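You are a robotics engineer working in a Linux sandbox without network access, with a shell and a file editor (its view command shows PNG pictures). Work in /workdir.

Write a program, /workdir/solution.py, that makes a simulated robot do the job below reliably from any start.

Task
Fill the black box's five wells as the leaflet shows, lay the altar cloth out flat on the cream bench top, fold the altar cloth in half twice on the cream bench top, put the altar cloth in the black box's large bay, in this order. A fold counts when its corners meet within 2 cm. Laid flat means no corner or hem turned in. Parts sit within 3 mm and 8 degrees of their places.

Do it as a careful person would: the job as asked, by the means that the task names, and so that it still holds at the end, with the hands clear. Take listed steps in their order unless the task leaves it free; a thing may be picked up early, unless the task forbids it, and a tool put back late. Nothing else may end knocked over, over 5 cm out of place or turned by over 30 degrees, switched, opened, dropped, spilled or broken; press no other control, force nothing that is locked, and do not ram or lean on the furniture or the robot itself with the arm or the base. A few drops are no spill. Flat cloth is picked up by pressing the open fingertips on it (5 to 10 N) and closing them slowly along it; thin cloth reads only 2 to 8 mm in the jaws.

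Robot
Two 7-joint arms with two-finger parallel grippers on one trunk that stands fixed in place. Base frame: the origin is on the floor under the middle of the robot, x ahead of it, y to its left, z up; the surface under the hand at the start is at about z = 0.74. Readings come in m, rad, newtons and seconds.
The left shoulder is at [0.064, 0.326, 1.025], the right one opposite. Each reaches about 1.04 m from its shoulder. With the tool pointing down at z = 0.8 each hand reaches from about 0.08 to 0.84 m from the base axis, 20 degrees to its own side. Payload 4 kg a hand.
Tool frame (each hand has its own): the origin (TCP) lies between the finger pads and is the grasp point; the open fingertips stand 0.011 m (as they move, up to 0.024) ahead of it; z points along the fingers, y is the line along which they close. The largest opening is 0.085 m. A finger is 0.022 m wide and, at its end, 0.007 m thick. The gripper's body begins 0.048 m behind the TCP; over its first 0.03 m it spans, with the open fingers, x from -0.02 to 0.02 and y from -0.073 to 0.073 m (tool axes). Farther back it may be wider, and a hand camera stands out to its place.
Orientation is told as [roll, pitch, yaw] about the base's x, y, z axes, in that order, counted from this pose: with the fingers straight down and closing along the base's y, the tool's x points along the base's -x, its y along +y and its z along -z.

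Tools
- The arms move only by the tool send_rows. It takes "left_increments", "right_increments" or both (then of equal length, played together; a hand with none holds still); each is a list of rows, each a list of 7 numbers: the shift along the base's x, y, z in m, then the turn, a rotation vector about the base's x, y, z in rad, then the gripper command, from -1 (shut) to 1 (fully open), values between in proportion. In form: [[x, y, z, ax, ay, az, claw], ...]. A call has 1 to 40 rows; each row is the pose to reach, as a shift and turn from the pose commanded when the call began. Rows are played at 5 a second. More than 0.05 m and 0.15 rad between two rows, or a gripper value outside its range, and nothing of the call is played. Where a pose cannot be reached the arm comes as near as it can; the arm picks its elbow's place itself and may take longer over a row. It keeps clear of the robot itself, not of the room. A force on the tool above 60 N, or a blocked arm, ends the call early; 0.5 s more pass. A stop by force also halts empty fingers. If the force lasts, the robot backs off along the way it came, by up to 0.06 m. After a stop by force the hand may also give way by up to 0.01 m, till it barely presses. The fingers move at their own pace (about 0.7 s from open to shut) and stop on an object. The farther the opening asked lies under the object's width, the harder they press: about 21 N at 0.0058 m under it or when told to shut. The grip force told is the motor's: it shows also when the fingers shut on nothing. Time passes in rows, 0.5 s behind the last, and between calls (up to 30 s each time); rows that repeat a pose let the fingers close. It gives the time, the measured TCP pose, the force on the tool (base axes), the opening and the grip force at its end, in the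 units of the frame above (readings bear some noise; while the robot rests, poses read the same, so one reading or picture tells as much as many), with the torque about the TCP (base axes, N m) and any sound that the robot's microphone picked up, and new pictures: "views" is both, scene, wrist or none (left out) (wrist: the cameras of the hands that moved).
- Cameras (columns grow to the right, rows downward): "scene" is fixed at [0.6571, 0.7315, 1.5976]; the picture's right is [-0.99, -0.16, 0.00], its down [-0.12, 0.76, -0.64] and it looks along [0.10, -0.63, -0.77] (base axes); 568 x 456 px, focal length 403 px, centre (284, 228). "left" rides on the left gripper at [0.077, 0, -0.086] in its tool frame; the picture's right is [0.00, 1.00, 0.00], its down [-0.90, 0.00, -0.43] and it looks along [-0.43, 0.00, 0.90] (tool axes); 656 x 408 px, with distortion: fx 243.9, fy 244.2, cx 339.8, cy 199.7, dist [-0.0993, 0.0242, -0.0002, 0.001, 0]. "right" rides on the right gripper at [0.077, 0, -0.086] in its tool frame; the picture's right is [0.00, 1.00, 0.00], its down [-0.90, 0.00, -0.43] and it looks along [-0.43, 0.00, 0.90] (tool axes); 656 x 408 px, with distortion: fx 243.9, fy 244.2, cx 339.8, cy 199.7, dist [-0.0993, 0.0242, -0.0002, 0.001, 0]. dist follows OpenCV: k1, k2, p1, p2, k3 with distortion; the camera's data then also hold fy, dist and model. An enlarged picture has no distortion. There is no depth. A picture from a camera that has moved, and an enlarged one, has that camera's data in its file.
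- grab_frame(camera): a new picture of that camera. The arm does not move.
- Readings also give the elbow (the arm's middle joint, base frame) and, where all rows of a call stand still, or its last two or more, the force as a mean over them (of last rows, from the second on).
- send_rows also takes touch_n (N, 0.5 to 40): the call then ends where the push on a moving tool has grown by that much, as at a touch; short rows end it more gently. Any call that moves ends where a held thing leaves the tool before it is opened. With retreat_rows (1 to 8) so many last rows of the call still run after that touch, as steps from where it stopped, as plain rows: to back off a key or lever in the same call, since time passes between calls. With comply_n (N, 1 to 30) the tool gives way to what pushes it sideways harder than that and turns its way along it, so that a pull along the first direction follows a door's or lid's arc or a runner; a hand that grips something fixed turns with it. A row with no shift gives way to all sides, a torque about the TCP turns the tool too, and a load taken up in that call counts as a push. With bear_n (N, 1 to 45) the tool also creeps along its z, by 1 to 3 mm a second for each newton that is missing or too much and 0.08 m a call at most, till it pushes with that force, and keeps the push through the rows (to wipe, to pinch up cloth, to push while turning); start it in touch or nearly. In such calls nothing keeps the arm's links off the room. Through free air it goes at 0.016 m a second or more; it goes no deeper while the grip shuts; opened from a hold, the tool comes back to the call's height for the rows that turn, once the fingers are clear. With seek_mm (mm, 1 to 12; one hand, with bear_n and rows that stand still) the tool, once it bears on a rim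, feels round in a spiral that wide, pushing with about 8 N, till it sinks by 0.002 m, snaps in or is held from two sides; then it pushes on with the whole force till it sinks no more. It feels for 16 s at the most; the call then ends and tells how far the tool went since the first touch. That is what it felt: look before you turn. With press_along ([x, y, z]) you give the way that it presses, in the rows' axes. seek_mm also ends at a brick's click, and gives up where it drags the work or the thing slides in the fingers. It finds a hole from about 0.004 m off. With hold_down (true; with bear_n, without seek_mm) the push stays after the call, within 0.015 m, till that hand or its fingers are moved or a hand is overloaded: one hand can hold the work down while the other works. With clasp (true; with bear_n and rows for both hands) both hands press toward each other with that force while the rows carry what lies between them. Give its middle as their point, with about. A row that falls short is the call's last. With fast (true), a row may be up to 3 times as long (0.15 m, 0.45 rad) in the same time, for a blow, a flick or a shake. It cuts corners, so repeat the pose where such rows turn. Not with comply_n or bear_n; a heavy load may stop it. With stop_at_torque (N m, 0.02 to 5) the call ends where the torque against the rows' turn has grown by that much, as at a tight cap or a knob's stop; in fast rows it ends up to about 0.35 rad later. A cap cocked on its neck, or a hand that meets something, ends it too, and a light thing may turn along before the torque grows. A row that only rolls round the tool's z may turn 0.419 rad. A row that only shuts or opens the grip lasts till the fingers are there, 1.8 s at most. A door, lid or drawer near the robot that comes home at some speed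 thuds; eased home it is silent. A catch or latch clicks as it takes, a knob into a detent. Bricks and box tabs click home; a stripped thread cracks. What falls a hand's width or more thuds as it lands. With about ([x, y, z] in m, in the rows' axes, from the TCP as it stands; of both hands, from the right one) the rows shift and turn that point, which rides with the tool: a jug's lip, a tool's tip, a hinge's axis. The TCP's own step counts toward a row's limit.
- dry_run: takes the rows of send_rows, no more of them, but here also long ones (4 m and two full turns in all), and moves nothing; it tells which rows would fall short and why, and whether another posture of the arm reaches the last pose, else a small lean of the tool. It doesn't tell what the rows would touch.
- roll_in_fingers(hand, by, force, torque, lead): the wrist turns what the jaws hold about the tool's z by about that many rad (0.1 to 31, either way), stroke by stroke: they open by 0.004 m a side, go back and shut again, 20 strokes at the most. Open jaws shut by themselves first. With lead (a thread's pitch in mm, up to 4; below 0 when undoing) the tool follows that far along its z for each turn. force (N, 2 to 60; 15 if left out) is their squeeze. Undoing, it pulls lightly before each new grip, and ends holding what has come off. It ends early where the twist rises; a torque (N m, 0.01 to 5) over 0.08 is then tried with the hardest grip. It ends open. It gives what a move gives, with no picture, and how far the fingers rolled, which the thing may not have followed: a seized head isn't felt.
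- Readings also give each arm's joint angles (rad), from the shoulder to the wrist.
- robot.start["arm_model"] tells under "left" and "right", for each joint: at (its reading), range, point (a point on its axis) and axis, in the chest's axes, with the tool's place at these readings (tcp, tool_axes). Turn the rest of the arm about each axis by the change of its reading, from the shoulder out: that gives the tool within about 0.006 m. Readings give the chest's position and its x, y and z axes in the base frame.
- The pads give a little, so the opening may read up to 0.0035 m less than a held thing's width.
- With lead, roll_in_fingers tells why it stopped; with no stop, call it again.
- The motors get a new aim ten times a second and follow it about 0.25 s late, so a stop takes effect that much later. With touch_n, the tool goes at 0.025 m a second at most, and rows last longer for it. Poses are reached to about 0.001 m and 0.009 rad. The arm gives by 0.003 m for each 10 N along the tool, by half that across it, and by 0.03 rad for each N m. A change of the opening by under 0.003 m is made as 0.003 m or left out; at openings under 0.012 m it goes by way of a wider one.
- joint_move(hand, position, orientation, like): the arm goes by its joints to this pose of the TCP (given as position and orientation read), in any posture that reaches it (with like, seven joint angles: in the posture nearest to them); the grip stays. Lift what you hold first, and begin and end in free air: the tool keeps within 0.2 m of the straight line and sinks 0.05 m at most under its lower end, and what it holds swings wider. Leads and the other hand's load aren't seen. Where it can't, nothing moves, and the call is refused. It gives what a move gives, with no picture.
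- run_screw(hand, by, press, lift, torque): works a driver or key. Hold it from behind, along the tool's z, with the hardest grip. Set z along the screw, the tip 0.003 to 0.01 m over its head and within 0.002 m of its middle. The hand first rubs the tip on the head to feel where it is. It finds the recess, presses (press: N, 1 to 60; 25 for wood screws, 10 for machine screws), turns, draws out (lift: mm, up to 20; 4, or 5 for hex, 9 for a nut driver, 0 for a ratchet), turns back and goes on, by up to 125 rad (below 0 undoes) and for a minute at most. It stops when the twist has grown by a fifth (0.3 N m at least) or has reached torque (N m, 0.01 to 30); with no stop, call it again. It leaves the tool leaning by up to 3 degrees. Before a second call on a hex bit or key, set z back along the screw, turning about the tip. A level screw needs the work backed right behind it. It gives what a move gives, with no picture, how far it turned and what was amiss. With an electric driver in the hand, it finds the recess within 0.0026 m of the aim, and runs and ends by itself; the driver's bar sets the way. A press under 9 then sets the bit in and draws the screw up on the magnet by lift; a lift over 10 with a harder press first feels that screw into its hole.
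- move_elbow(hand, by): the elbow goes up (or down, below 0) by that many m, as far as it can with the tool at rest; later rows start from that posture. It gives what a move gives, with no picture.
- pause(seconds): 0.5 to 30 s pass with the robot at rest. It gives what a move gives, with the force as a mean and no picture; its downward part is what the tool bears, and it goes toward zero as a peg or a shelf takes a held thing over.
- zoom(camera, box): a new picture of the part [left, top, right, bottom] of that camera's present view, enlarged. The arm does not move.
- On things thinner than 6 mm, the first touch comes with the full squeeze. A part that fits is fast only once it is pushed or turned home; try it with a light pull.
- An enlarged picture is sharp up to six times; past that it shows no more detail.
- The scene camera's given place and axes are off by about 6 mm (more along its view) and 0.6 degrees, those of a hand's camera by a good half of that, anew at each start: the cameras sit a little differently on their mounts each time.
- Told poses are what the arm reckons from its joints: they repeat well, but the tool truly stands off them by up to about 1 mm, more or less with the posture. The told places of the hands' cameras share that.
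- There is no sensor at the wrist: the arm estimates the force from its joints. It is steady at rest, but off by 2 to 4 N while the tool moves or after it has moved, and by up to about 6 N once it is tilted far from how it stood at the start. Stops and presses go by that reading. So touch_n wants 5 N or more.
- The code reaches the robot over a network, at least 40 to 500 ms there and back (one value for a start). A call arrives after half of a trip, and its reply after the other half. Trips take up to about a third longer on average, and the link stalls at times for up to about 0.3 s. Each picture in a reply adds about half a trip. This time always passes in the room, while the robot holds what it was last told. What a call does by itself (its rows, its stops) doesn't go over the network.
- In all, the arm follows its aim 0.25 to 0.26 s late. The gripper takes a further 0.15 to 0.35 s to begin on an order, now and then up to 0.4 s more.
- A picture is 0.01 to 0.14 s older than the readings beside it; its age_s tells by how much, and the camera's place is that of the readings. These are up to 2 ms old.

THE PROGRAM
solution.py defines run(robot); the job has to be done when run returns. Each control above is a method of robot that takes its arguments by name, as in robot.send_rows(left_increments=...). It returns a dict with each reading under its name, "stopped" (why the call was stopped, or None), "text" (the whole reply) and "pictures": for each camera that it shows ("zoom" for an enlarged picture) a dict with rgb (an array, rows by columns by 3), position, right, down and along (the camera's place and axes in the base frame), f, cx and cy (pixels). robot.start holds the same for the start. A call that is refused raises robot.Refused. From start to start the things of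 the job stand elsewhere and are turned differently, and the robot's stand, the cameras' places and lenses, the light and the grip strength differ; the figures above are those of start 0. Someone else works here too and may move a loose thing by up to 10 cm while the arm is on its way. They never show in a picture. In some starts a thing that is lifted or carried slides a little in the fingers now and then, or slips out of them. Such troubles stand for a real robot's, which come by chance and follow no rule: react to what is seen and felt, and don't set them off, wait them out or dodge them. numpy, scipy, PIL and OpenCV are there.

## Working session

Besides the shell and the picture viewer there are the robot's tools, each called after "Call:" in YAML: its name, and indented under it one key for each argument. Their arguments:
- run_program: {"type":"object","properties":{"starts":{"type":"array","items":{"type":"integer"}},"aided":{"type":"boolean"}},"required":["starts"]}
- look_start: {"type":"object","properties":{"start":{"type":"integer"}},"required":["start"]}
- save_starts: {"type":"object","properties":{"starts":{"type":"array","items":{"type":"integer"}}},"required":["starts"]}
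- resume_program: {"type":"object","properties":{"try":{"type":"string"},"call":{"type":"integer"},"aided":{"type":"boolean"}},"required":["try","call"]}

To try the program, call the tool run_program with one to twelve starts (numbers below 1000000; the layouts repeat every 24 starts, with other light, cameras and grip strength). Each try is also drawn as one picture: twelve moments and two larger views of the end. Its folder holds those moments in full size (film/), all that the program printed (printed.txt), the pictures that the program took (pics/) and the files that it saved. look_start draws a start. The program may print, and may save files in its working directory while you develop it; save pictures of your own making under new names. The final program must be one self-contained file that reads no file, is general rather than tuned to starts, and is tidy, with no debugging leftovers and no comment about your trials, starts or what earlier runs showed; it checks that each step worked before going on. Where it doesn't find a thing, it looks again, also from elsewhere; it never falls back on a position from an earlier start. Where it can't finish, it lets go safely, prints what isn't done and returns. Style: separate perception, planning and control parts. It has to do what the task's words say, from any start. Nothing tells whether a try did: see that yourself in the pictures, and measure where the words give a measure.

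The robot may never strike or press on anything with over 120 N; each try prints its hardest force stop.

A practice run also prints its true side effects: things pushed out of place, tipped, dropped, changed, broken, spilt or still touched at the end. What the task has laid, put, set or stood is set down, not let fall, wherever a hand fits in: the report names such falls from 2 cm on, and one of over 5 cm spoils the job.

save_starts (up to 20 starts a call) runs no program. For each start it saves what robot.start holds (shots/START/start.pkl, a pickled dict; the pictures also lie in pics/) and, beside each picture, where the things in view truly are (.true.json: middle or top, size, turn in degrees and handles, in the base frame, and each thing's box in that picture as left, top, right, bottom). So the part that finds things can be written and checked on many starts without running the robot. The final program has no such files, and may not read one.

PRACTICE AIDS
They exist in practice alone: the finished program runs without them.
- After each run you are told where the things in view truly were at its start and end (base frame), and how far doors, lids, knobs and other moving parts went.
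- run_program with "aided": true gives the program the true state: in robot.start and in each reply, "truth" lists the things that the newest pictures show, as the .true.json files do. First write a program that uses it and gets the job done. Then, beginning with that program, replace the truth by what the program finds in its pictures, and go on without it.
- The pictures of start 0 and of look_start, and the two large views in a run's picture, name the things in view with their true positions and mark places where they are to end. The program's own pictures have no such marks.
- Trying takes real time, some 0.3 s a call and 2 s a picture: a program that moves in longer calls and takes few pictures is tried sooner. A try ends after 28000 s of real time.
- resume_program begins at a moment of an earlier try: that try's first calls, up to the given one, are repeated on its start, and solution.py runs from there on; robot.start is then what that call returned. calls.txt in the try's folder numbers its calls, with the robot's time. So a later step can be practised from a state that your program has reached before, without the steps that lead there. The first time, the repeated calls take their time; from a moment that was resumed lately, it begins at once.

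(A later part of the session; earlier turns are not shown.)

View /workdir/tmp/a.png

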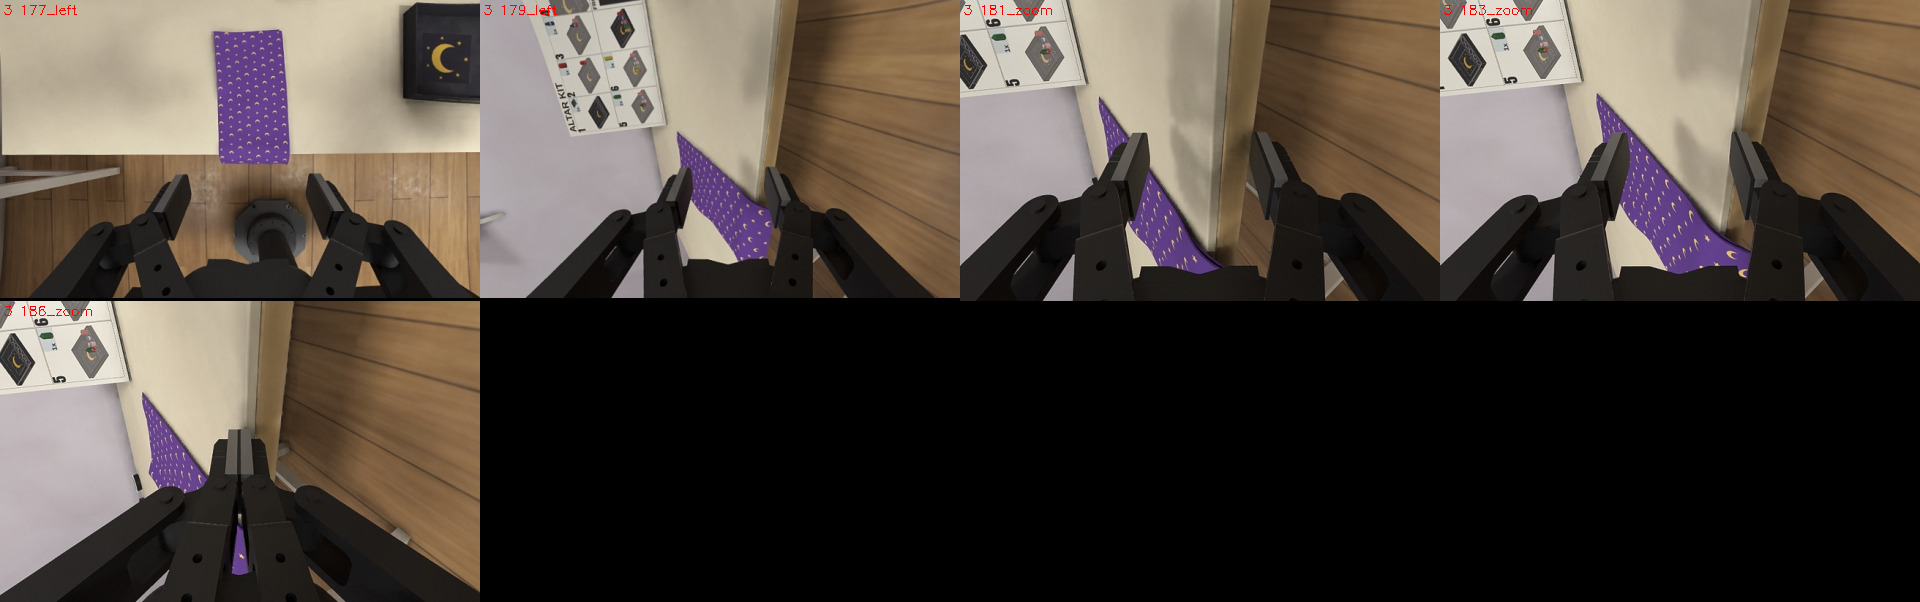

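```bash
cd /workdir; cat dev/e51.py; echo ------; cat dev/x2.py
```

```text
Q=np.array([[0.559,0.2917,.743],[0.5598,-0.0244,.743],[0.7187,-0.028,.743],[0.7139,0.2908,.743]])
TURN=-1
def run(robot):
    A,E,W,C=boot3(robot); h='left'; m=Q.mean(0); log(C.bench); Y=0.12; OV=0.03
    slide(A,E,C,h,[(m,-TURN*PI/4),(np.array([0.715,0.15,0]),-TURN*PI/6),(np.array([0.715,0.14,0]),TURN*PI/4),(np.array([0.54+0.158-OV,Y,0]),TURN*PI/4)]); show(A)
    c=np.array(tr(A)['own_corners']); near=c[np.argsort(c[:,0])[:2]].mean(0); far=c[np.argsort(c[:,0])[2:]].mean(0); way=bearing(far-near); off=-TURN*0.076*heading(way+PI/2)
    a,b=near-off,far-off; log('ends',a,b)
    A.travel(h,*viewpoint(h,m,0.4,(0.0,),ahead=0.2),0.85,0.085); E.look(h)
    flap=0.54-a[0]-0.004
    faces(A,E,C,h,a+heading(way)*(0.54-a[0]),way,side=-1); gaps2(A,Frame(b,way),'held')
    if A.opening(h)>0.001: over(A,E,C,h,a,b,flap,side=-1)
    log('real',_time.time()-_T0)
------
def gaps2(A,F,tag=''):
    c=np.array(tr(A)['own_corners']); l=F.local(c); log('  ',tag,' '.join('(%.0f %.0f %.0f)'%(1000*a,1000*b,1000*(p[2]-0.74)) for (a,b),p in zip(l,c)),'maxgap %.0f'%max(1000*np.linalg.norm(a-b) for a in c for b in c),'top',tr(A)['top_z'])
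def snap(A,E,h,m=0.04):
    E.close_up(h,A.place(h)+0.02*A.axes(h)[:,2],m)
def scoop(A,E,C,h,a,way,IN=0.032,W=0.042,DH=0.002,F=18,stages=(1,),pics=True,f=None,share=1.0):
    d=heading(way); Fr=Frame(a,way)
    if f is None: f=way-PI/2 if np.cos(way-PI/2)>0 else way+PI/2
    def pose(w,z):
        t=min(DH/(w+0.007),0.2); inner=IN-(1-share)*(W-w)
        return at_height(a+d*(inner-w/2-0.02*np.sin(t)),z),tipped(way,t)@tool(f)
    C.bring({h:pose(W,0.85)},0.85,W); C.press({h:pose(W,TOUCH_Z)},W)
    A.go(h,Step(rows=4),bear_n=F,press_along=DOWNWARD); log('bear',A.place(h)[2],A.force(h),A.reading[h+'_moment']); pics and snap(A,E,h)
    w0=W
    for s in stages:
        w1=W*(1-s); n=max(2,int(round((w0-w1)/0.007)))
        A.go(h,Step(),*[Step(*pose(w,A.place(h)[2]),w) for w in np.linspace(w0,w1,n+1)[1:]],Step(),bear_n=F,press_along=DOWNWARD); w0=w1
        log('closing',s,Fr.local(A.place(h)),A.place(h)[2],A.opening(h),A.force(h),A.reading[h+'_moment']); pics and snap(A,E,h)
    gaps2(A,Fr,'closed')
    A.go(h,Step(A.place(h)+0.025*UP,rows=2),Step()); log('up',A.opening(h)); pics and snap(A,E,h); gaps2(A,Fr,'up')
    return Fr
def carry(A,E,C,h,a,b,IN,T1=0.35,ALLOW=0.0,ZE=0.775,OPEN=0.06,pics=True):
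    way=bearing(b-a); d=heading(way); Fr=Frame(b,way); f=swing_and_facing(A.axes(h))[1]
    L=span(a,b)/2-IN; m=(a+b)/2; P=lambda s,z:at_height(m+d*s,z); H=0.76+L
    A.go(h,Step(P(-0.6*L,0.76+0.68*L),tool(f)),Step(P(0,H)),speed=0.025); log('apex',A.opening(h)); gaps2(A,Fr,'apex'); pics and E.look(h)
    A.go(h,Step(P(0.6*L,0.76+0.6*L),tipped(way,-T1)@tool(f)),Step(P(L-ALLOW+0.02*np.sin(T1),ZE)),speed=0.02); log('down',Fr.local(A.place(h)),A.opening(h)); gaps2(A,Fr,'down'); pics and E.look(h)
    A.go(h,Step(A.place(h)+d*OPEN/2+0.008*UP,opening=OPEN,rows=4),Step()); gaps2(A,Fr,'opened'); pics and E.look(h)
    A.go(h,Step(A.place(h)+0.04*d+0.03*UP,rows=3),Step(P(0.06,0.89)-0.06*heading(f),tool(f,0.3),0.085)); E.look(h); gaps2(A,Fr,'end')
def side(A,E,p):
    A.travel('right',*viewpoint('right',p,0.25,(0.9,),leans=(1.2,1.3,1.05)),0.86,0.085); E.close_up('right',p,0.1)
def nudge(A,E,C,h,p,v,F,Fr,w=0.0):
    ax=tool(0.0,0.1)
    A.travel(h,at_height(p,0.80),ax,0.82,w); A.go(h,Step(at_height(p,0.785)),Step(at_height(p,0.76)),touch_n=5); log('touch',A.place(h)[2],A.force(h))
    A.go(h,Step(rows=2),Step(A.place(h)+v,rows=3),Step(),bear_n=F,press_along=DOWNWARD); gaps2(A,Fr,'slid')
    A.go(h,Step(A.place(h)+0.04*UP,rows=3),Step(rows=2)); gaps2(A,Fr,'left')
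def wide(A,E,C,h,m,way,W=0.075,F=12,mid=0.016,rise=0.003,pics=True,f=None,lean=0.0):
    Fr=Frame(m,way)
    if f is None: f=way-PI/2 if np.cos(way-PI/2)>0 else way+PI/2
    ax=tool(f,lean); C.bring({h:(at_height(m,0.82),ax)},0.85,W)
    A.go(h,Step(at_height(m,0.772))); A.go(h,Step(at_height(m,0.745)),touch_n=6)
    A.go(h,Step(rows=3),Step(opening=mid,rows=int((W-mid)/0.007)),Step(),bear_n=F,press_along=DOWNWARD)
    log('gathered',Fr.local(A.place(h)),A.place(h)[2],A.opening(h),A.force(h)); pics and snap(A,E,h,0.05); gaps2(A,Fr,'gathered')
    A.go(h,Step(A.place(h)+rise*UP,opening=0.0,rows=3),Step(rows=2)); log('closed',A.opening(h),A.force(h)); pics and snap(A,E,h,0.05); gaps2(A,Fr,'closed')
    return Fr
def hang(A,E,C,h,Fr,pics=True,sign=1,tilt=0.3):
    ax=A.axes(h); P=lambda s,z:Fr.point(sign*s,0,z); way=Fr.yaw+(PI if sign<0 else 0)
    A.go(h,Step(P(0,0.83)),speed=0.025); gaps2(A,Fr,'up'); pics and E.look(h)
    A.go(h,Step(P(0,0.915)),speed=0.025); log('hang',A.opening(h)); gaps2(A,Fr,'hang'); pics and E.look(h)
    A.go(h,Step(P(0.01,0.893),tipped(way,-tilt)@ax),Step(P(0.08,0.855)),speed=0.02); gaps2(A,Fr,'half'); pics and E.look(h)
    A.go(h,Step(P(0.19,0.785)),speed=0.02); log('down',A.opening(h)); gaps2(A,Fr,'down'); pics and E.look(h)
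    A.go(h,Step(opening=0.04,rows=3),Step()); gaps2(A,Fr,'opened')
    A.go(h,Step(A.place(h)+0.02*heading(way)+0.05*UP,rows=3),Step(P(0.12,0.89)-0.06*unit(at_height(ax[:,0],0)),tool(bearing(ax[:,0]),0.3),0.085)); E.close_up(h,P(0.12,0.75),0.12); gaps2(A,Fr,'end')
def draw(A,E,C,h,p,v,Fr,W=0.03,F=6,f=0.0):
    ax=tool(f,0.0)
    A.travel(h,at_height(p,0.79),ax,0.82,W); A.go(h,Step(at_height(p,0.755)),touch_n=5); log('touch',A.place(h)[2],A.force(h))
    A.go(h,Step(rows=2),Step(opening=0.0,rows=4),Step(),bear_n=F,press_along=DOWNWARD); gaps2(A,Fr,'pinched %.4f'%A.opening(h)); snap(A,E,h,0.09)
    A.go(h,Step(A.place(h)+0.015*UP,rows=2),Step(A.place(h)+0.015*UP+v,rows=3),Step(A.place(h)+0.005*UP+v,rows=2)); gaps2(A,Fr,'drawn'); snap(A,E,h,0.09)
    A.go(h,Step(opening=W,rows=2),Step(),Step(A.place(h)+0.05*UP,rows=3),Step(rows=2)); gaps2(A,Fr,'left')
def wide2(A,E,C,hold,W=0.065,F=10,pics=True,rate=0.007,end=0.0,rise=0.0):
    P=hold.pinches; Fr=hold.line
    C.bring({h:p.pose(0.82) for h,p in P.items()},0.85,W)
    A.move({h:[Step(p.pose(0.772)[0])] for h,p in P.items()}); A.move({h:[Step(p.pose(0.748)[0])] for h,p in P.items()},touch_n=6)
    A.move({h:[Step(rows=4),Step(opening=end,rows=int((W-end)/rate)),Step()] for h in P},bear_n=F,press_along=DOWNWARD)
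    if end: gaps2(A,Fr,'gathered'); A.move({h:[Step(A.place(h)+rise*UP,opening=0.0,rows=3),Step(rows=2)] for h in P})
    log('closed',{h:(A.place(h)-p.pose()[0]).round(4).tolist()+[A.opening(h),A.force(h)[2]] for h,p in P.items()}); gaps2(A,Fr,'closed'); pics and [snap(A,E,h,0.07) for h in P]
    C.ease(P,0.01)
def lay2(A,E,C,hold,goal,route,pics=True):
    Fr=goal; P=hold.pinches
    C.follow(route[:-3],0.04); log([A.opening(h) for h in P]); gaps2(A,Fr,'hang'); pics and [E.look(h) for h in P]
    C.follow(route[-3:]); gaps2(A,Fr,'laid'); pics and [E.look(h) for h in P]
    C.release(P,0.04); gaps2(A,Fr,'end'); C.place=footprint(goal,SECOND_FOLD).mean(0); C.measure(footprint(goal,SECOND_FOLD))
def carry2(A,E,C,h,a,b,IN,T1=0.35,FWD=0.008,OUT=0.004,ZE=0.775,OPEN=0.05,EXTRA=0.015,pics=True):
    way=bearing(b-a); d=heading(way); Fr=Frame(b,way); f=swing_and_facing(A.axes(h))[1]
    L=span(a,b)/2-IN; m=(a+b)/2; P=lambda s,z:at_height(m+d*s,z)+heading(0)*OUT*(s>0); H=0.76+L+EXTRA
    A.go(h,Step(P(-0.6*L,0.76+0.68*L),tool(f)),Step(P(EXTRA*0.5,H)),speed=0.025); log('apex',A.opening(h)); gaps2(A,Fr,'apex'); pics and E.look(h)
    A.go(h,Step(P(0.6*L,0.76+0.65*L),tipped(way,-T1)@tool(f)),Step(P(L+FWD+0.02*np.sin(T1),ZE)),speed=0.02); log('down',Fr.local(A.place(h)),A.opening(h)); gaps2(A,Fr,'down'); pics and E.look(h)
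    A.go(h,Step(A.place(h)+d*OPEN/2+0.008*UP,opening=OPEN,rows=4),Step(A.place(h)+0.05*d+0.04*UP,rows=3),Step(P(0.07,0.89)-0.08*heading(f),tool(f,0.4),0.085)); E.close_up(h,P(0.08,0.75),0.1); gaps2(A,Fr,'end')
def slide(A,E,C,h,pts,W=0.07,F=6):
    (p,f),rest=pts[0],pts[1:]
    C.bring({h:(at_height(p,0.80),tool(f))},0.83,W); A.go(h,Step(at_height(p,0.772))); A.go(h,Step(at_height(p,0.745)),touch_n=5); z=A.place(h)[2]
    A.go(h,Step(rows=2),*[Step(at_height(q,z),tool(g)) for q,g in rest],Step(),speed=0.02,spin=0.1,bear_n=F,press_along=DOWNWARD); log('slid',A.place(h),A.force(h))
    A.go(h,Step(A.place(h)+0.05*UP,rows=2))
def faces(A,E,C,h,edge,way,TH=1.0,W=0.055,DEEP=0.026,GAP=0.004,pics=True,side=1):
    """edge: point on the bench edge; way: inward"""
    d=heading(way); ax=tipped(way,TH)@tool(way+side*PI/2); z=ax[:,2]; n=np.cross(z,heading(way+PI/2)); n=n*np.sign(n[2])
    tcp=lambda tip,w: tip+n*w/2-z*(0.024-0.013*(w/0.085)**2)
    tip=at_height(edge-GAP*d,0.742)
    log('reach',spare_reach(h,tcp(tip-DEEP*UP-0.04*d,W),ax))
    A.travel(h,tcp(tip-0.04*d+0.03*UP,W),ax,0.84,W); pics and E.look(h)
    A.go(h,Step(tcp(tip-0.04*d-DEEP*UP,W)),Step(tcp(tip-DEEP*UP,W),rows=2),Step()); log('under',A.force(h)); pics and snap(A,E,h,0.07)
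    A.go(h,Step(tcp(tip,W),rows=3),Step()); log('raised',A.force(h)); pics and snap(A,E,h,0.07)
    A.go(h,Step(tcp(tip+0.003*UP,0.0),opening=0.0,rows=5),Step(rows=2)); log('shut',A.opening(h),A.force(h)); pics and snap(A,E,h,0.07)
def over(A,E,C,h,a,b,flap,T1=0.25,ZE=0.775,FWD=0.0,OPEN=0.04,side=1,pics=True):
    way=bearing(b-a); d=heading(way); Fr=Frame(b,way); L=span(a,b)/2-flap; m=(a+b)/2
    def P(s,z,t):
        ax=tipped(way,t)@tool(way+side*PI/2); return at_height(m+d*s,z)-0.024*ax[:,2],ax
    A.go(h,Step(*P(-0.6*L,0.745+0.65*L,0.7)),Step(*P(0,0.745+L,0.3)),speed=0.025); log('apex',A.opening(h)); gaps2(A,Fr,'apex'); pics and E.look(h)
    A.go(h,Step(*P(0.6*L,0.745+0.62*L,T1)),Step(*P(L+FWD,ZE-0.02,T1)),speed=0.02); log('down',Fr.local(A.place(h)),A.opening(h)); gaps2(A,Fr,'down'); pics and E.look(h)
    A.go(h,Step(A.place(h)+d*OPEN/2+0.008*UP,opening=OPEN,rows=4),Step(A.place(h)+0.03*d+0.05*UP,rows=3)); gaps2(A,Fr,'opened')
    A.travel(h,*viewpoint(h,at_height(m+d*0.08,0.75),0.3,(0.0,),ahead=0.1),0.85,0.085); E.close_up(h,at_height(m+d*0.08,0.75),0.11); gaps2(A,Fr,'end')
```

```bash
cd /workdir; wc -l src/*; cat src/i_cloth*
```

```text
    88 src/a_head.py
    68 src/b_reach.py
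   117 src/c_control.py
   117 src/d_view.py
   138 src/e2_cloth.py
   350 src/e_kit.py
   344 src/f2_plan_cloth.py
   132 src/f_plan_kit.py
    40 src/g_eyes.py
   288 src/h_wells.py
   303 src/i_cloth.py
    33 src/z_dev.py
  2018 total


# ======================================================================================
# Control: the cloth
# ======================================================================================

PINCH_OPEN, WIPE_OPEN, HELD_OPENING = 0.042, 0.013, 0.0008
OVER_CLOTH = 0.85
DOWNWARD = [0, 0, -1]


class Cloth:
    """Lays the cloth flat, folds it twice and puts it in the bay."""

    def __init__(self, arms, eyes, wells):
        self.arms, self.eyes, self.wells = arms, eyes, wells
        self.bench, self.place = wells.bench, None

    def plan(self, step, *args):
        """What a planning step of Layout gives with the usual leans, or else with any."""
        plans = (step(Layout(self.bench, self.wells.box, self.wells.hand, usual), *args) for usual in (True, False))
        return next(filter(None, plans), None)

    # ---- looking

    def bring(self, poses, height, opening=FULL_OPEN):
        """Bring these open hands to their poses by way of this height, and any other hand out of their way."""
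        arms = self.arms

        def paths(goals):
            return {hand: [Step(at_height(arms.place(hand), max(arms.place(hand)[2], height))),
                           Step(*goals.get(hand, rest_pose(hand)), opening)] for hand in HANDS}

        rows = arms.poses(paths(poses))
        if all(hands_apart({"left": left[:2], "right": right[:2]}) for left, right in zip(*rows.values())):
            if arms.move(paths(poses)):
                return True
        if not arms.move(paths({})):
            for hand in HANDS:
                arms.reset_posture(hand, *rest_pose(hand))
        return arms.move(paths(poses))

    def look_down(self, target, distance, z):
        """The outline as a hand sees it from above, if possible the hand whose camera is calibrated."""
        hands = sorted(HANDS, key=lambda hand: hand != self.wells.hand)
        for leans, hand in itertools.product(((PLUMB_LEAN, 0.6), (0.75, 0.9, 1.05)), hands):
            pose = viewpoint(hand, target, distance, (self.bench.yaw, bearing(target - SHOULDER[hand])), leans, 0.25)
            if pose:
                self.bring({hand: pose}, OVER_PARTS)
                outline = find_cloth(self.eyes.look(hand, rebalance=True), z)
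                if outline and self.bench.local(outline.middle)[0] < 0.38:
                    return find_cloth(self.eyes.close_up(hand, outline.points, 0.025), z)
                break
        return None

    def survey(self, distance=0.48, z=BENCH_Z + 0.002):
        """The cloth's outline, seen whole from above."""
        others = [self.bench.point(0.18, left, BENCH_Z) for left in (0.32, 0.0, 0.55, -0.3)]
        for target in others if self.place is None else [self.place, *others]:
            for _ in range(3):
                outline = self.look_down(at_height(target, BENCH_Z), distance, z)
                if not outline:
                    break
                self.place = outline.middle
                log("survey", self.place, "area", outline.area / CLOTH_SIDE ** 2, "sure", outline.sure.mean()); show(self.arms)  # DEV
                if span(target, self.place) < (0.1 if outline.sure.mean() > 0.93 else 0.03):
                    return outline
                target = self.place
        raise Failed("the cloth was not found")

    def measure(self, model):
        """The corners of the cloth if it lies neatly on a patch like the model, or None."""
        size = sides_of(model).mean()
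        layers = (CLOTH_SIDE / size) ** 2
        return neat_quad(self.survey(0.14 + size, model[0, 2] + 0.002 * layers), model)

    def lies_on(self, quad):
        """Whether the edges that the calibrated camera sees just now are still those of this patch."""
        outline = find_cloth(self.eyes.look(self.wells.hand), quad[0, 2])
        outline and log("lies on", outline.sure.sum(), np.percentile(outline.departures(quad)[outline.sure], [50, 75, 90]) if outline.sure.any() else None)  # DEV
        return bool(outline) and outline.sure.sum() > 25 and np.percentile(outline.departures(quad)[outline.sure], 75) < 0.008

    # ---- handling

    def hover(self, pinches):
        return self.bring({hand: pinch.pose(OVER_CLOTH) for hand, pinch in pinches.items()}, OVER_CLOTH)

    def holds(self, hands):
        return all(self.arms.asked[hand] < 0.01 and HELD_OPENING < self.arms.opening(hand) < 0.02 for hand in hands)

    def press(self, poses, opening):
        """Set the open fingertips on the cloth."""
        arms = self.arms
        if not arms.move({hand: [Step(at_height(at, 0.812), axes, opening), Step(at_height(at, 0.776))]
                          for hand, (at, axes) in poses.items()}):
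            return False
        arms.move({hand: [Step(at_height(at, 0.755))] for hand, (at, _) in poses.items()}, touch_n=6)
        return True

    def ease(self, hands, rise):
        self.arms.move({hand: [Step(self.arms.place(hand) + rise * UP, rows=2), Step()] for hand in hands})
        log("eased", [self.arms.opening(h) for h in hands]); show(self.arms)  # DEV
        return self.holds(hands)

    def pinch(self, pinches, force=9, rise=0.01):
        """Gather a ridge of cloth in each of these hands. True if all of them hold one."""
        if not self.press({hand: pinch.pose() for hand, pinch in pinches.items()}, PINCH_OPEN):
            return False
        self.arms.move({hand: [Step(rows=4), Step(opening=0.0, rows=4), Step()] for hand in pinches},
                       bear_n=force, press_along=DOWNWARD)
        log("pinch", {h: (self.arms.place(h) - p.pose()[0]).round(4).tolist() + [self.arms.opening(h), self.arms.force(h)[2]] for h, p in pinches.items()})  # DEV
        return self.ease(pinches, rise)

    def follow(self, route, speed=0.03):
        """Play a route of poses. True if the cloth is still held at its end."""
        paths = {hand: [Step(*poses[hand]) for poses in route] for hand in route[0]}
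        return self.arms.move(paths, speed=speed) and self.holds(paths)

    def release(self, hands, opening=0.032):
        arms = self.arms
        arms.move({hand: [Step(opening=opening), Step(rows=2), Step(arms.place(hand) - 0.07 * arms.axes(hand)[:, 2])]
                   for hand in hands})
        show(arms, "released")  # DEV

    def lay(self, hold, goal, route, sweep):
        """Lift the held cloth, lay it down along the route and let go. True if it was held to the end."""
        count = len(sweep.waypoints) - 1
        if not self.follow(route[:-count], 0.04):
            return False
        show(self.arms, "hang"); DEBUG and [self.eyes.look(h) for h in route[0]]  # DEV
        if sweep is STOW and self.wells.note_box(self.eyes.look(self.wells.hand)):
            goal, route = self.plan(Layout.into_bay, hold, 0.0) or (goal, route)
        if not self.follow(route[-count - 1:]):
            return False
        show(self.arms, "laid"); DEBUG and [self.eyes.look(h) for h in route[0]]  # DEV
        self.place = footprint(goal, sweep).mean(0)
        self.release(hold.pinches)
        return True

    def set_down(self):
        """Bring whatever the hands still hold down to the bench, and open them."""
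        arms = self.arms
        holding = [hand for hand in HANDS if self.holds([hand])]
        empty = [hand for hand in HANDS if arms.asked[hand] < 0.06 and hand not in holding and arms.place(hand)[2] < 0.83]
        if empty:
            self.release(empty, PINCH_OPEN)
        if holding and min(arms.place(hand)[2] for hand in holding) > 0.8:
            for hand in set(HANDS) - set(holding):
                arms.go(hand, Step(*rest_pose(hand), FULL_OPEN))
            middle = np.mean([arms.place(hand) for hand in holding], 0)
            self.place = self.plan(Layout.landing, middle)[0]
            for z, options in ((middle[2] - 0.3 * (middle[2] - 0.8), {}), (0.8, {}), (0.775, {"touch_n": 8})):
                shift = at_height(self.place, z) - np.mean([arms.place(hand) for hand in holding], 0)
                arms.move({hand: [Step(arms.place(hand) + shift)] for hand in holding}, speed=0.03, **options)
        if holding:
            self.release(holding, PINCH_OPEN)

    # ---- laying flat

    def take_corner(self, hand, corner, pinch):
        """Look at the corner again from close by and pinch it. Returns the corner and pinch as they were, or None."""
        for attempt in range(3):
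            if attempt:
                self.arms.travel(hand, *pinch.pose(OVER_CLOTH), OVER_CLOTH, FULL_OPEN)
            outline = find_cloth(self.eyes.look(hand))
            seen = max(outline.corners() if outline else [], default=None,
                       key=lambda other: other.merit - 15 * span(other.point, corner.point))
            log("corner", hand, corner, seen)  # DEV
            if not seen or span(seen.point, corner.point) > 0.04:
                return None
            swing = np.clip(wrap(seen.inward - corner.inward), -0.4, 0.4)
            options = [Pinch(seen.point + CORNER_INSET * heading(seen.inward), pinch.facing + share * swing, pinch.lean)
                       for share in (1, 0)]
            pinch = next((option for option in options if reaches(hand, *option.pose(), 0)), None)
            if not pinch:
                return None
            if self.pinch({hand: pinch}):
                return seen, pinch
            self.release([hand], PINCH_OPEN)
            corner = seen
        return None

    def spread(self, corners, pinches):
        """Take two neighbouring corners, draw their edge taut, let the cloth hang and lay it out."""
        arms = self.arms
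        if not self.hover(pinches):
            return
        for hand in sorted(corners, key=lambda hand: corners[hand].merit):
            taken = self.take_corner(hand, corners[hand], pinches[hand])
            if not taken:
                return
            corners[hand], pinches[hand] = taken
        width = span(*(pinch.point for pinch in pinches.values()))
        slack, taut = (Layout.squared(pinches, corners, size) for size in (min(width, 0.2), TAUT_SPAN))
        route = [hold.poses(hold.line, 0.86, 0.0, 0.6, 0) for hold in (slack, taut)]
        if not (all(route) and self.follow(route[:1])):
            return
        arms.move({hand: [Step(*pose)] for hand, pose in route[1].items()}, touch_n=7)
        width = TAUT_SPAN - sum(span(arms.place(hand), pose[0]) for hand, pose in route[1].items())
        log("stretched", width, [arms.force(h) for h in HANDS], [arms.opening(h) for h in HANDS]); show(arms)  # DEV
        hold = Layout.squared(pinches, corners, width)
        plan = self.holds(HANDS) and self.plan(Layout.lay_flat, hold)
        if plan:
            self.lay(hold, *plan, SPREAD)

    def hang_out(self, outline, attempt):
        """Let the cloth hang by two corners, or else from one hand, so that its folds fall out."""
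        pair = self.plan(Layout.choose_pair, outline, attempt)
        single = not pair and self.plan(Layout.choose_one, outline, attempt)
        if pair:
            self.spread(*pair)
        elif not single:
            raise Failed("the cloth lies out of reach")
        elif self.hover(single[0].pinches) and self.pinch(single[0].pinches):
            self.lay(*single, HANG)
        self.set_down()

    def wipe(self, wipes):
        """Slide corners over the bench under the fingertips."""
        arms, starts = self.arms, {hand: poses[0] for hand, poses in wipes.items()}
        log("wipe", {h: (p[0][0][:2].round(3).tolist(), p[-1][0][:2].round(3).tolist()) for h, p in wipes.items()})  # DEV
        if (self.bring({hand: (at_height(at, OVER_CLOTH), axes) for hand, (at, axes) in starts.items()}, OVER_CLOTH, WIPE_OPEN)
                and self.press(starts, WIPE_OPEN)):
            arms.move({hand: [Step(rows=3)] + [Step(at_height(at, arms.place(hand)[2]), axes) for at, axes in poses[1:]]
                       for hand, poses in wipes.items()}, speed=0.02, bear_n=7, press_along=DOWNWARD)
            log("wiped", {h: (arms.place(h) - p[-1][0]).round(4).tolist() + arms.force(h).tolist() for h, p in wipes.items()}); show(arms)  # DEV
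            self.place = self.place + np.mean([poses[-1][0] - poses[0][0] for poses in wipes.values()], 0) / 2

    def lay_flat(self):
        """Returns the cloth's corners once it lies flat where it can be folded."""
        widest, stalls = 0.0, 0
        for attempt in range(24):
            outline = self.survey()
            log("flat?", lies_flat(outline), sides_of(outline.quad()), outline.departures(outline.quad()).max(), [(c.point[:2].round(3).tolist(), round(c.inward, 2), round(c.merit, 2)) for c in outline.corners()])  # DEV
            if lies_flat(outline) and self.plan(Layout.first_fold, outline.quad(), TIGHT):
                return outline.quad()
            share = outline.area / CLOTH_SIDE ** 2
            widest, stalls = max(widest, share), 0 if share > widest + 0.02 else stalls + 1
            wipes = stalls < (4 if share > 0.9 else 1) and self.plan(Layout.square_up if share > 0.52 else Layout.draw_out, outline)
            if wipes:
                self.wipe(wipes)
            else:
                self.hang_out(outline, attempt)
                widest = 0.0
        raise Failed("the cloth would not lie flat")

    # ---- folding and stowing

    def take_layer(self, hold):
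        return self.pinch(hold.pinches)

    def take_both_layers(self, hold):
        """The crease's hand raises a ridge in both layers, and the other hand takes that anew at the open edge."""
        arms, (_, hand) = self.arms, hold.pinches
        self.pinch(hold.pinches, 25, 0.022)
        outward = unit(hold.pinches[hand].point - hold.line.origin)
        arms.go(hand, Step(opening=PINCH_OPEN + 0.003), Step(), Step(at_height(arms.place(hand) + 0.008 * outward, 0.772), rows=3),
                Step(opening=0.0, rows=4), Step(rows=2))
        log("regrip", [arms.opening(h) for h in hold.pinches]); show(arms); DEBUG and [self.eyes.look(h) for h in HANDS]  # DEV
        return self.holds(hold.pinches)

    def take_stack(self, hold):
        """One finger pins the stack while the other slides in under its crease."""
        arms, ((hand, pinch),) = self.arms, hold.pinches.items()
        inward = heading(hold.line.yaw)
        at, axes = pinch.pose()
        if not self.press({hand: (at - (PINCH_OPEN / 2 + 0.003) * inward, tipped(hold.line.yaw, 0.15) @ axes)}, PINCH_OPEN):
            return False
        arms.go(hand, Step(rows=4), Step(arms.place(hand) + PINCH_OPEN / 2 * inward, opening=0.0, rows=6), Step(),
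                bear_n=9, press_along=DOWNWARD)
        return self.ease([hand], 0.02)

    def shift(self, quad, step, take, sweep):
        """Take the cloth that lies on this patch and lay it down as the planning step says.
        Returns its corners if it then lies neatly, or None."""
        for _ in range(3):
            plan = quad is not None and self.plan(step, quad, TIGHT)
            if not plan:
                return None
            hold, goal, route = plan
            log("plan", step.__name__, {h: (p.point[:2].round(4).tolist(), round(p.facing, 2), round(p.lean, 2)) for h, p in hold.pinches.items()}, goal)  # DEV
            if self.hover(hold.pinches) and self.lies_on(quad) and take(hold):
                if self.lay(hold, goal, route, sweep):
                    return self.measure(footprint(goal, sweep))
                self.set_down()
                return None
            self.set_down()
            quad = self.measure(quad)
        return None

    def fold_and_stow(self):
        for _ in range(4):
            quad = self.shift(self.lay_flat(), Layout.first_fold, self.take_layer, FIRST_FOLD)
            DEBUG and STOP == 1 and 1 / 0  # DEV
            quad = self.shift(quad, Layout.second_fold, self.take_both_layers, SECOND_FOLD)
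            DEBUG and STOP == 2 and 1 / 0  # DEV
            if quad is not None:
                self.wells.find_box_again()
                quad = self.shift(quad, Layout.stow, self.take_stack, STOW)
            if quad is not None and np.abs(self.wells.box.local(quad)).max() < BAY_HALF + 0.003:
                return
            DEBUG and STOP == 3 and 1 / 0  # DEV
        raise Failed("the cloth would not stay neatly folded")
```

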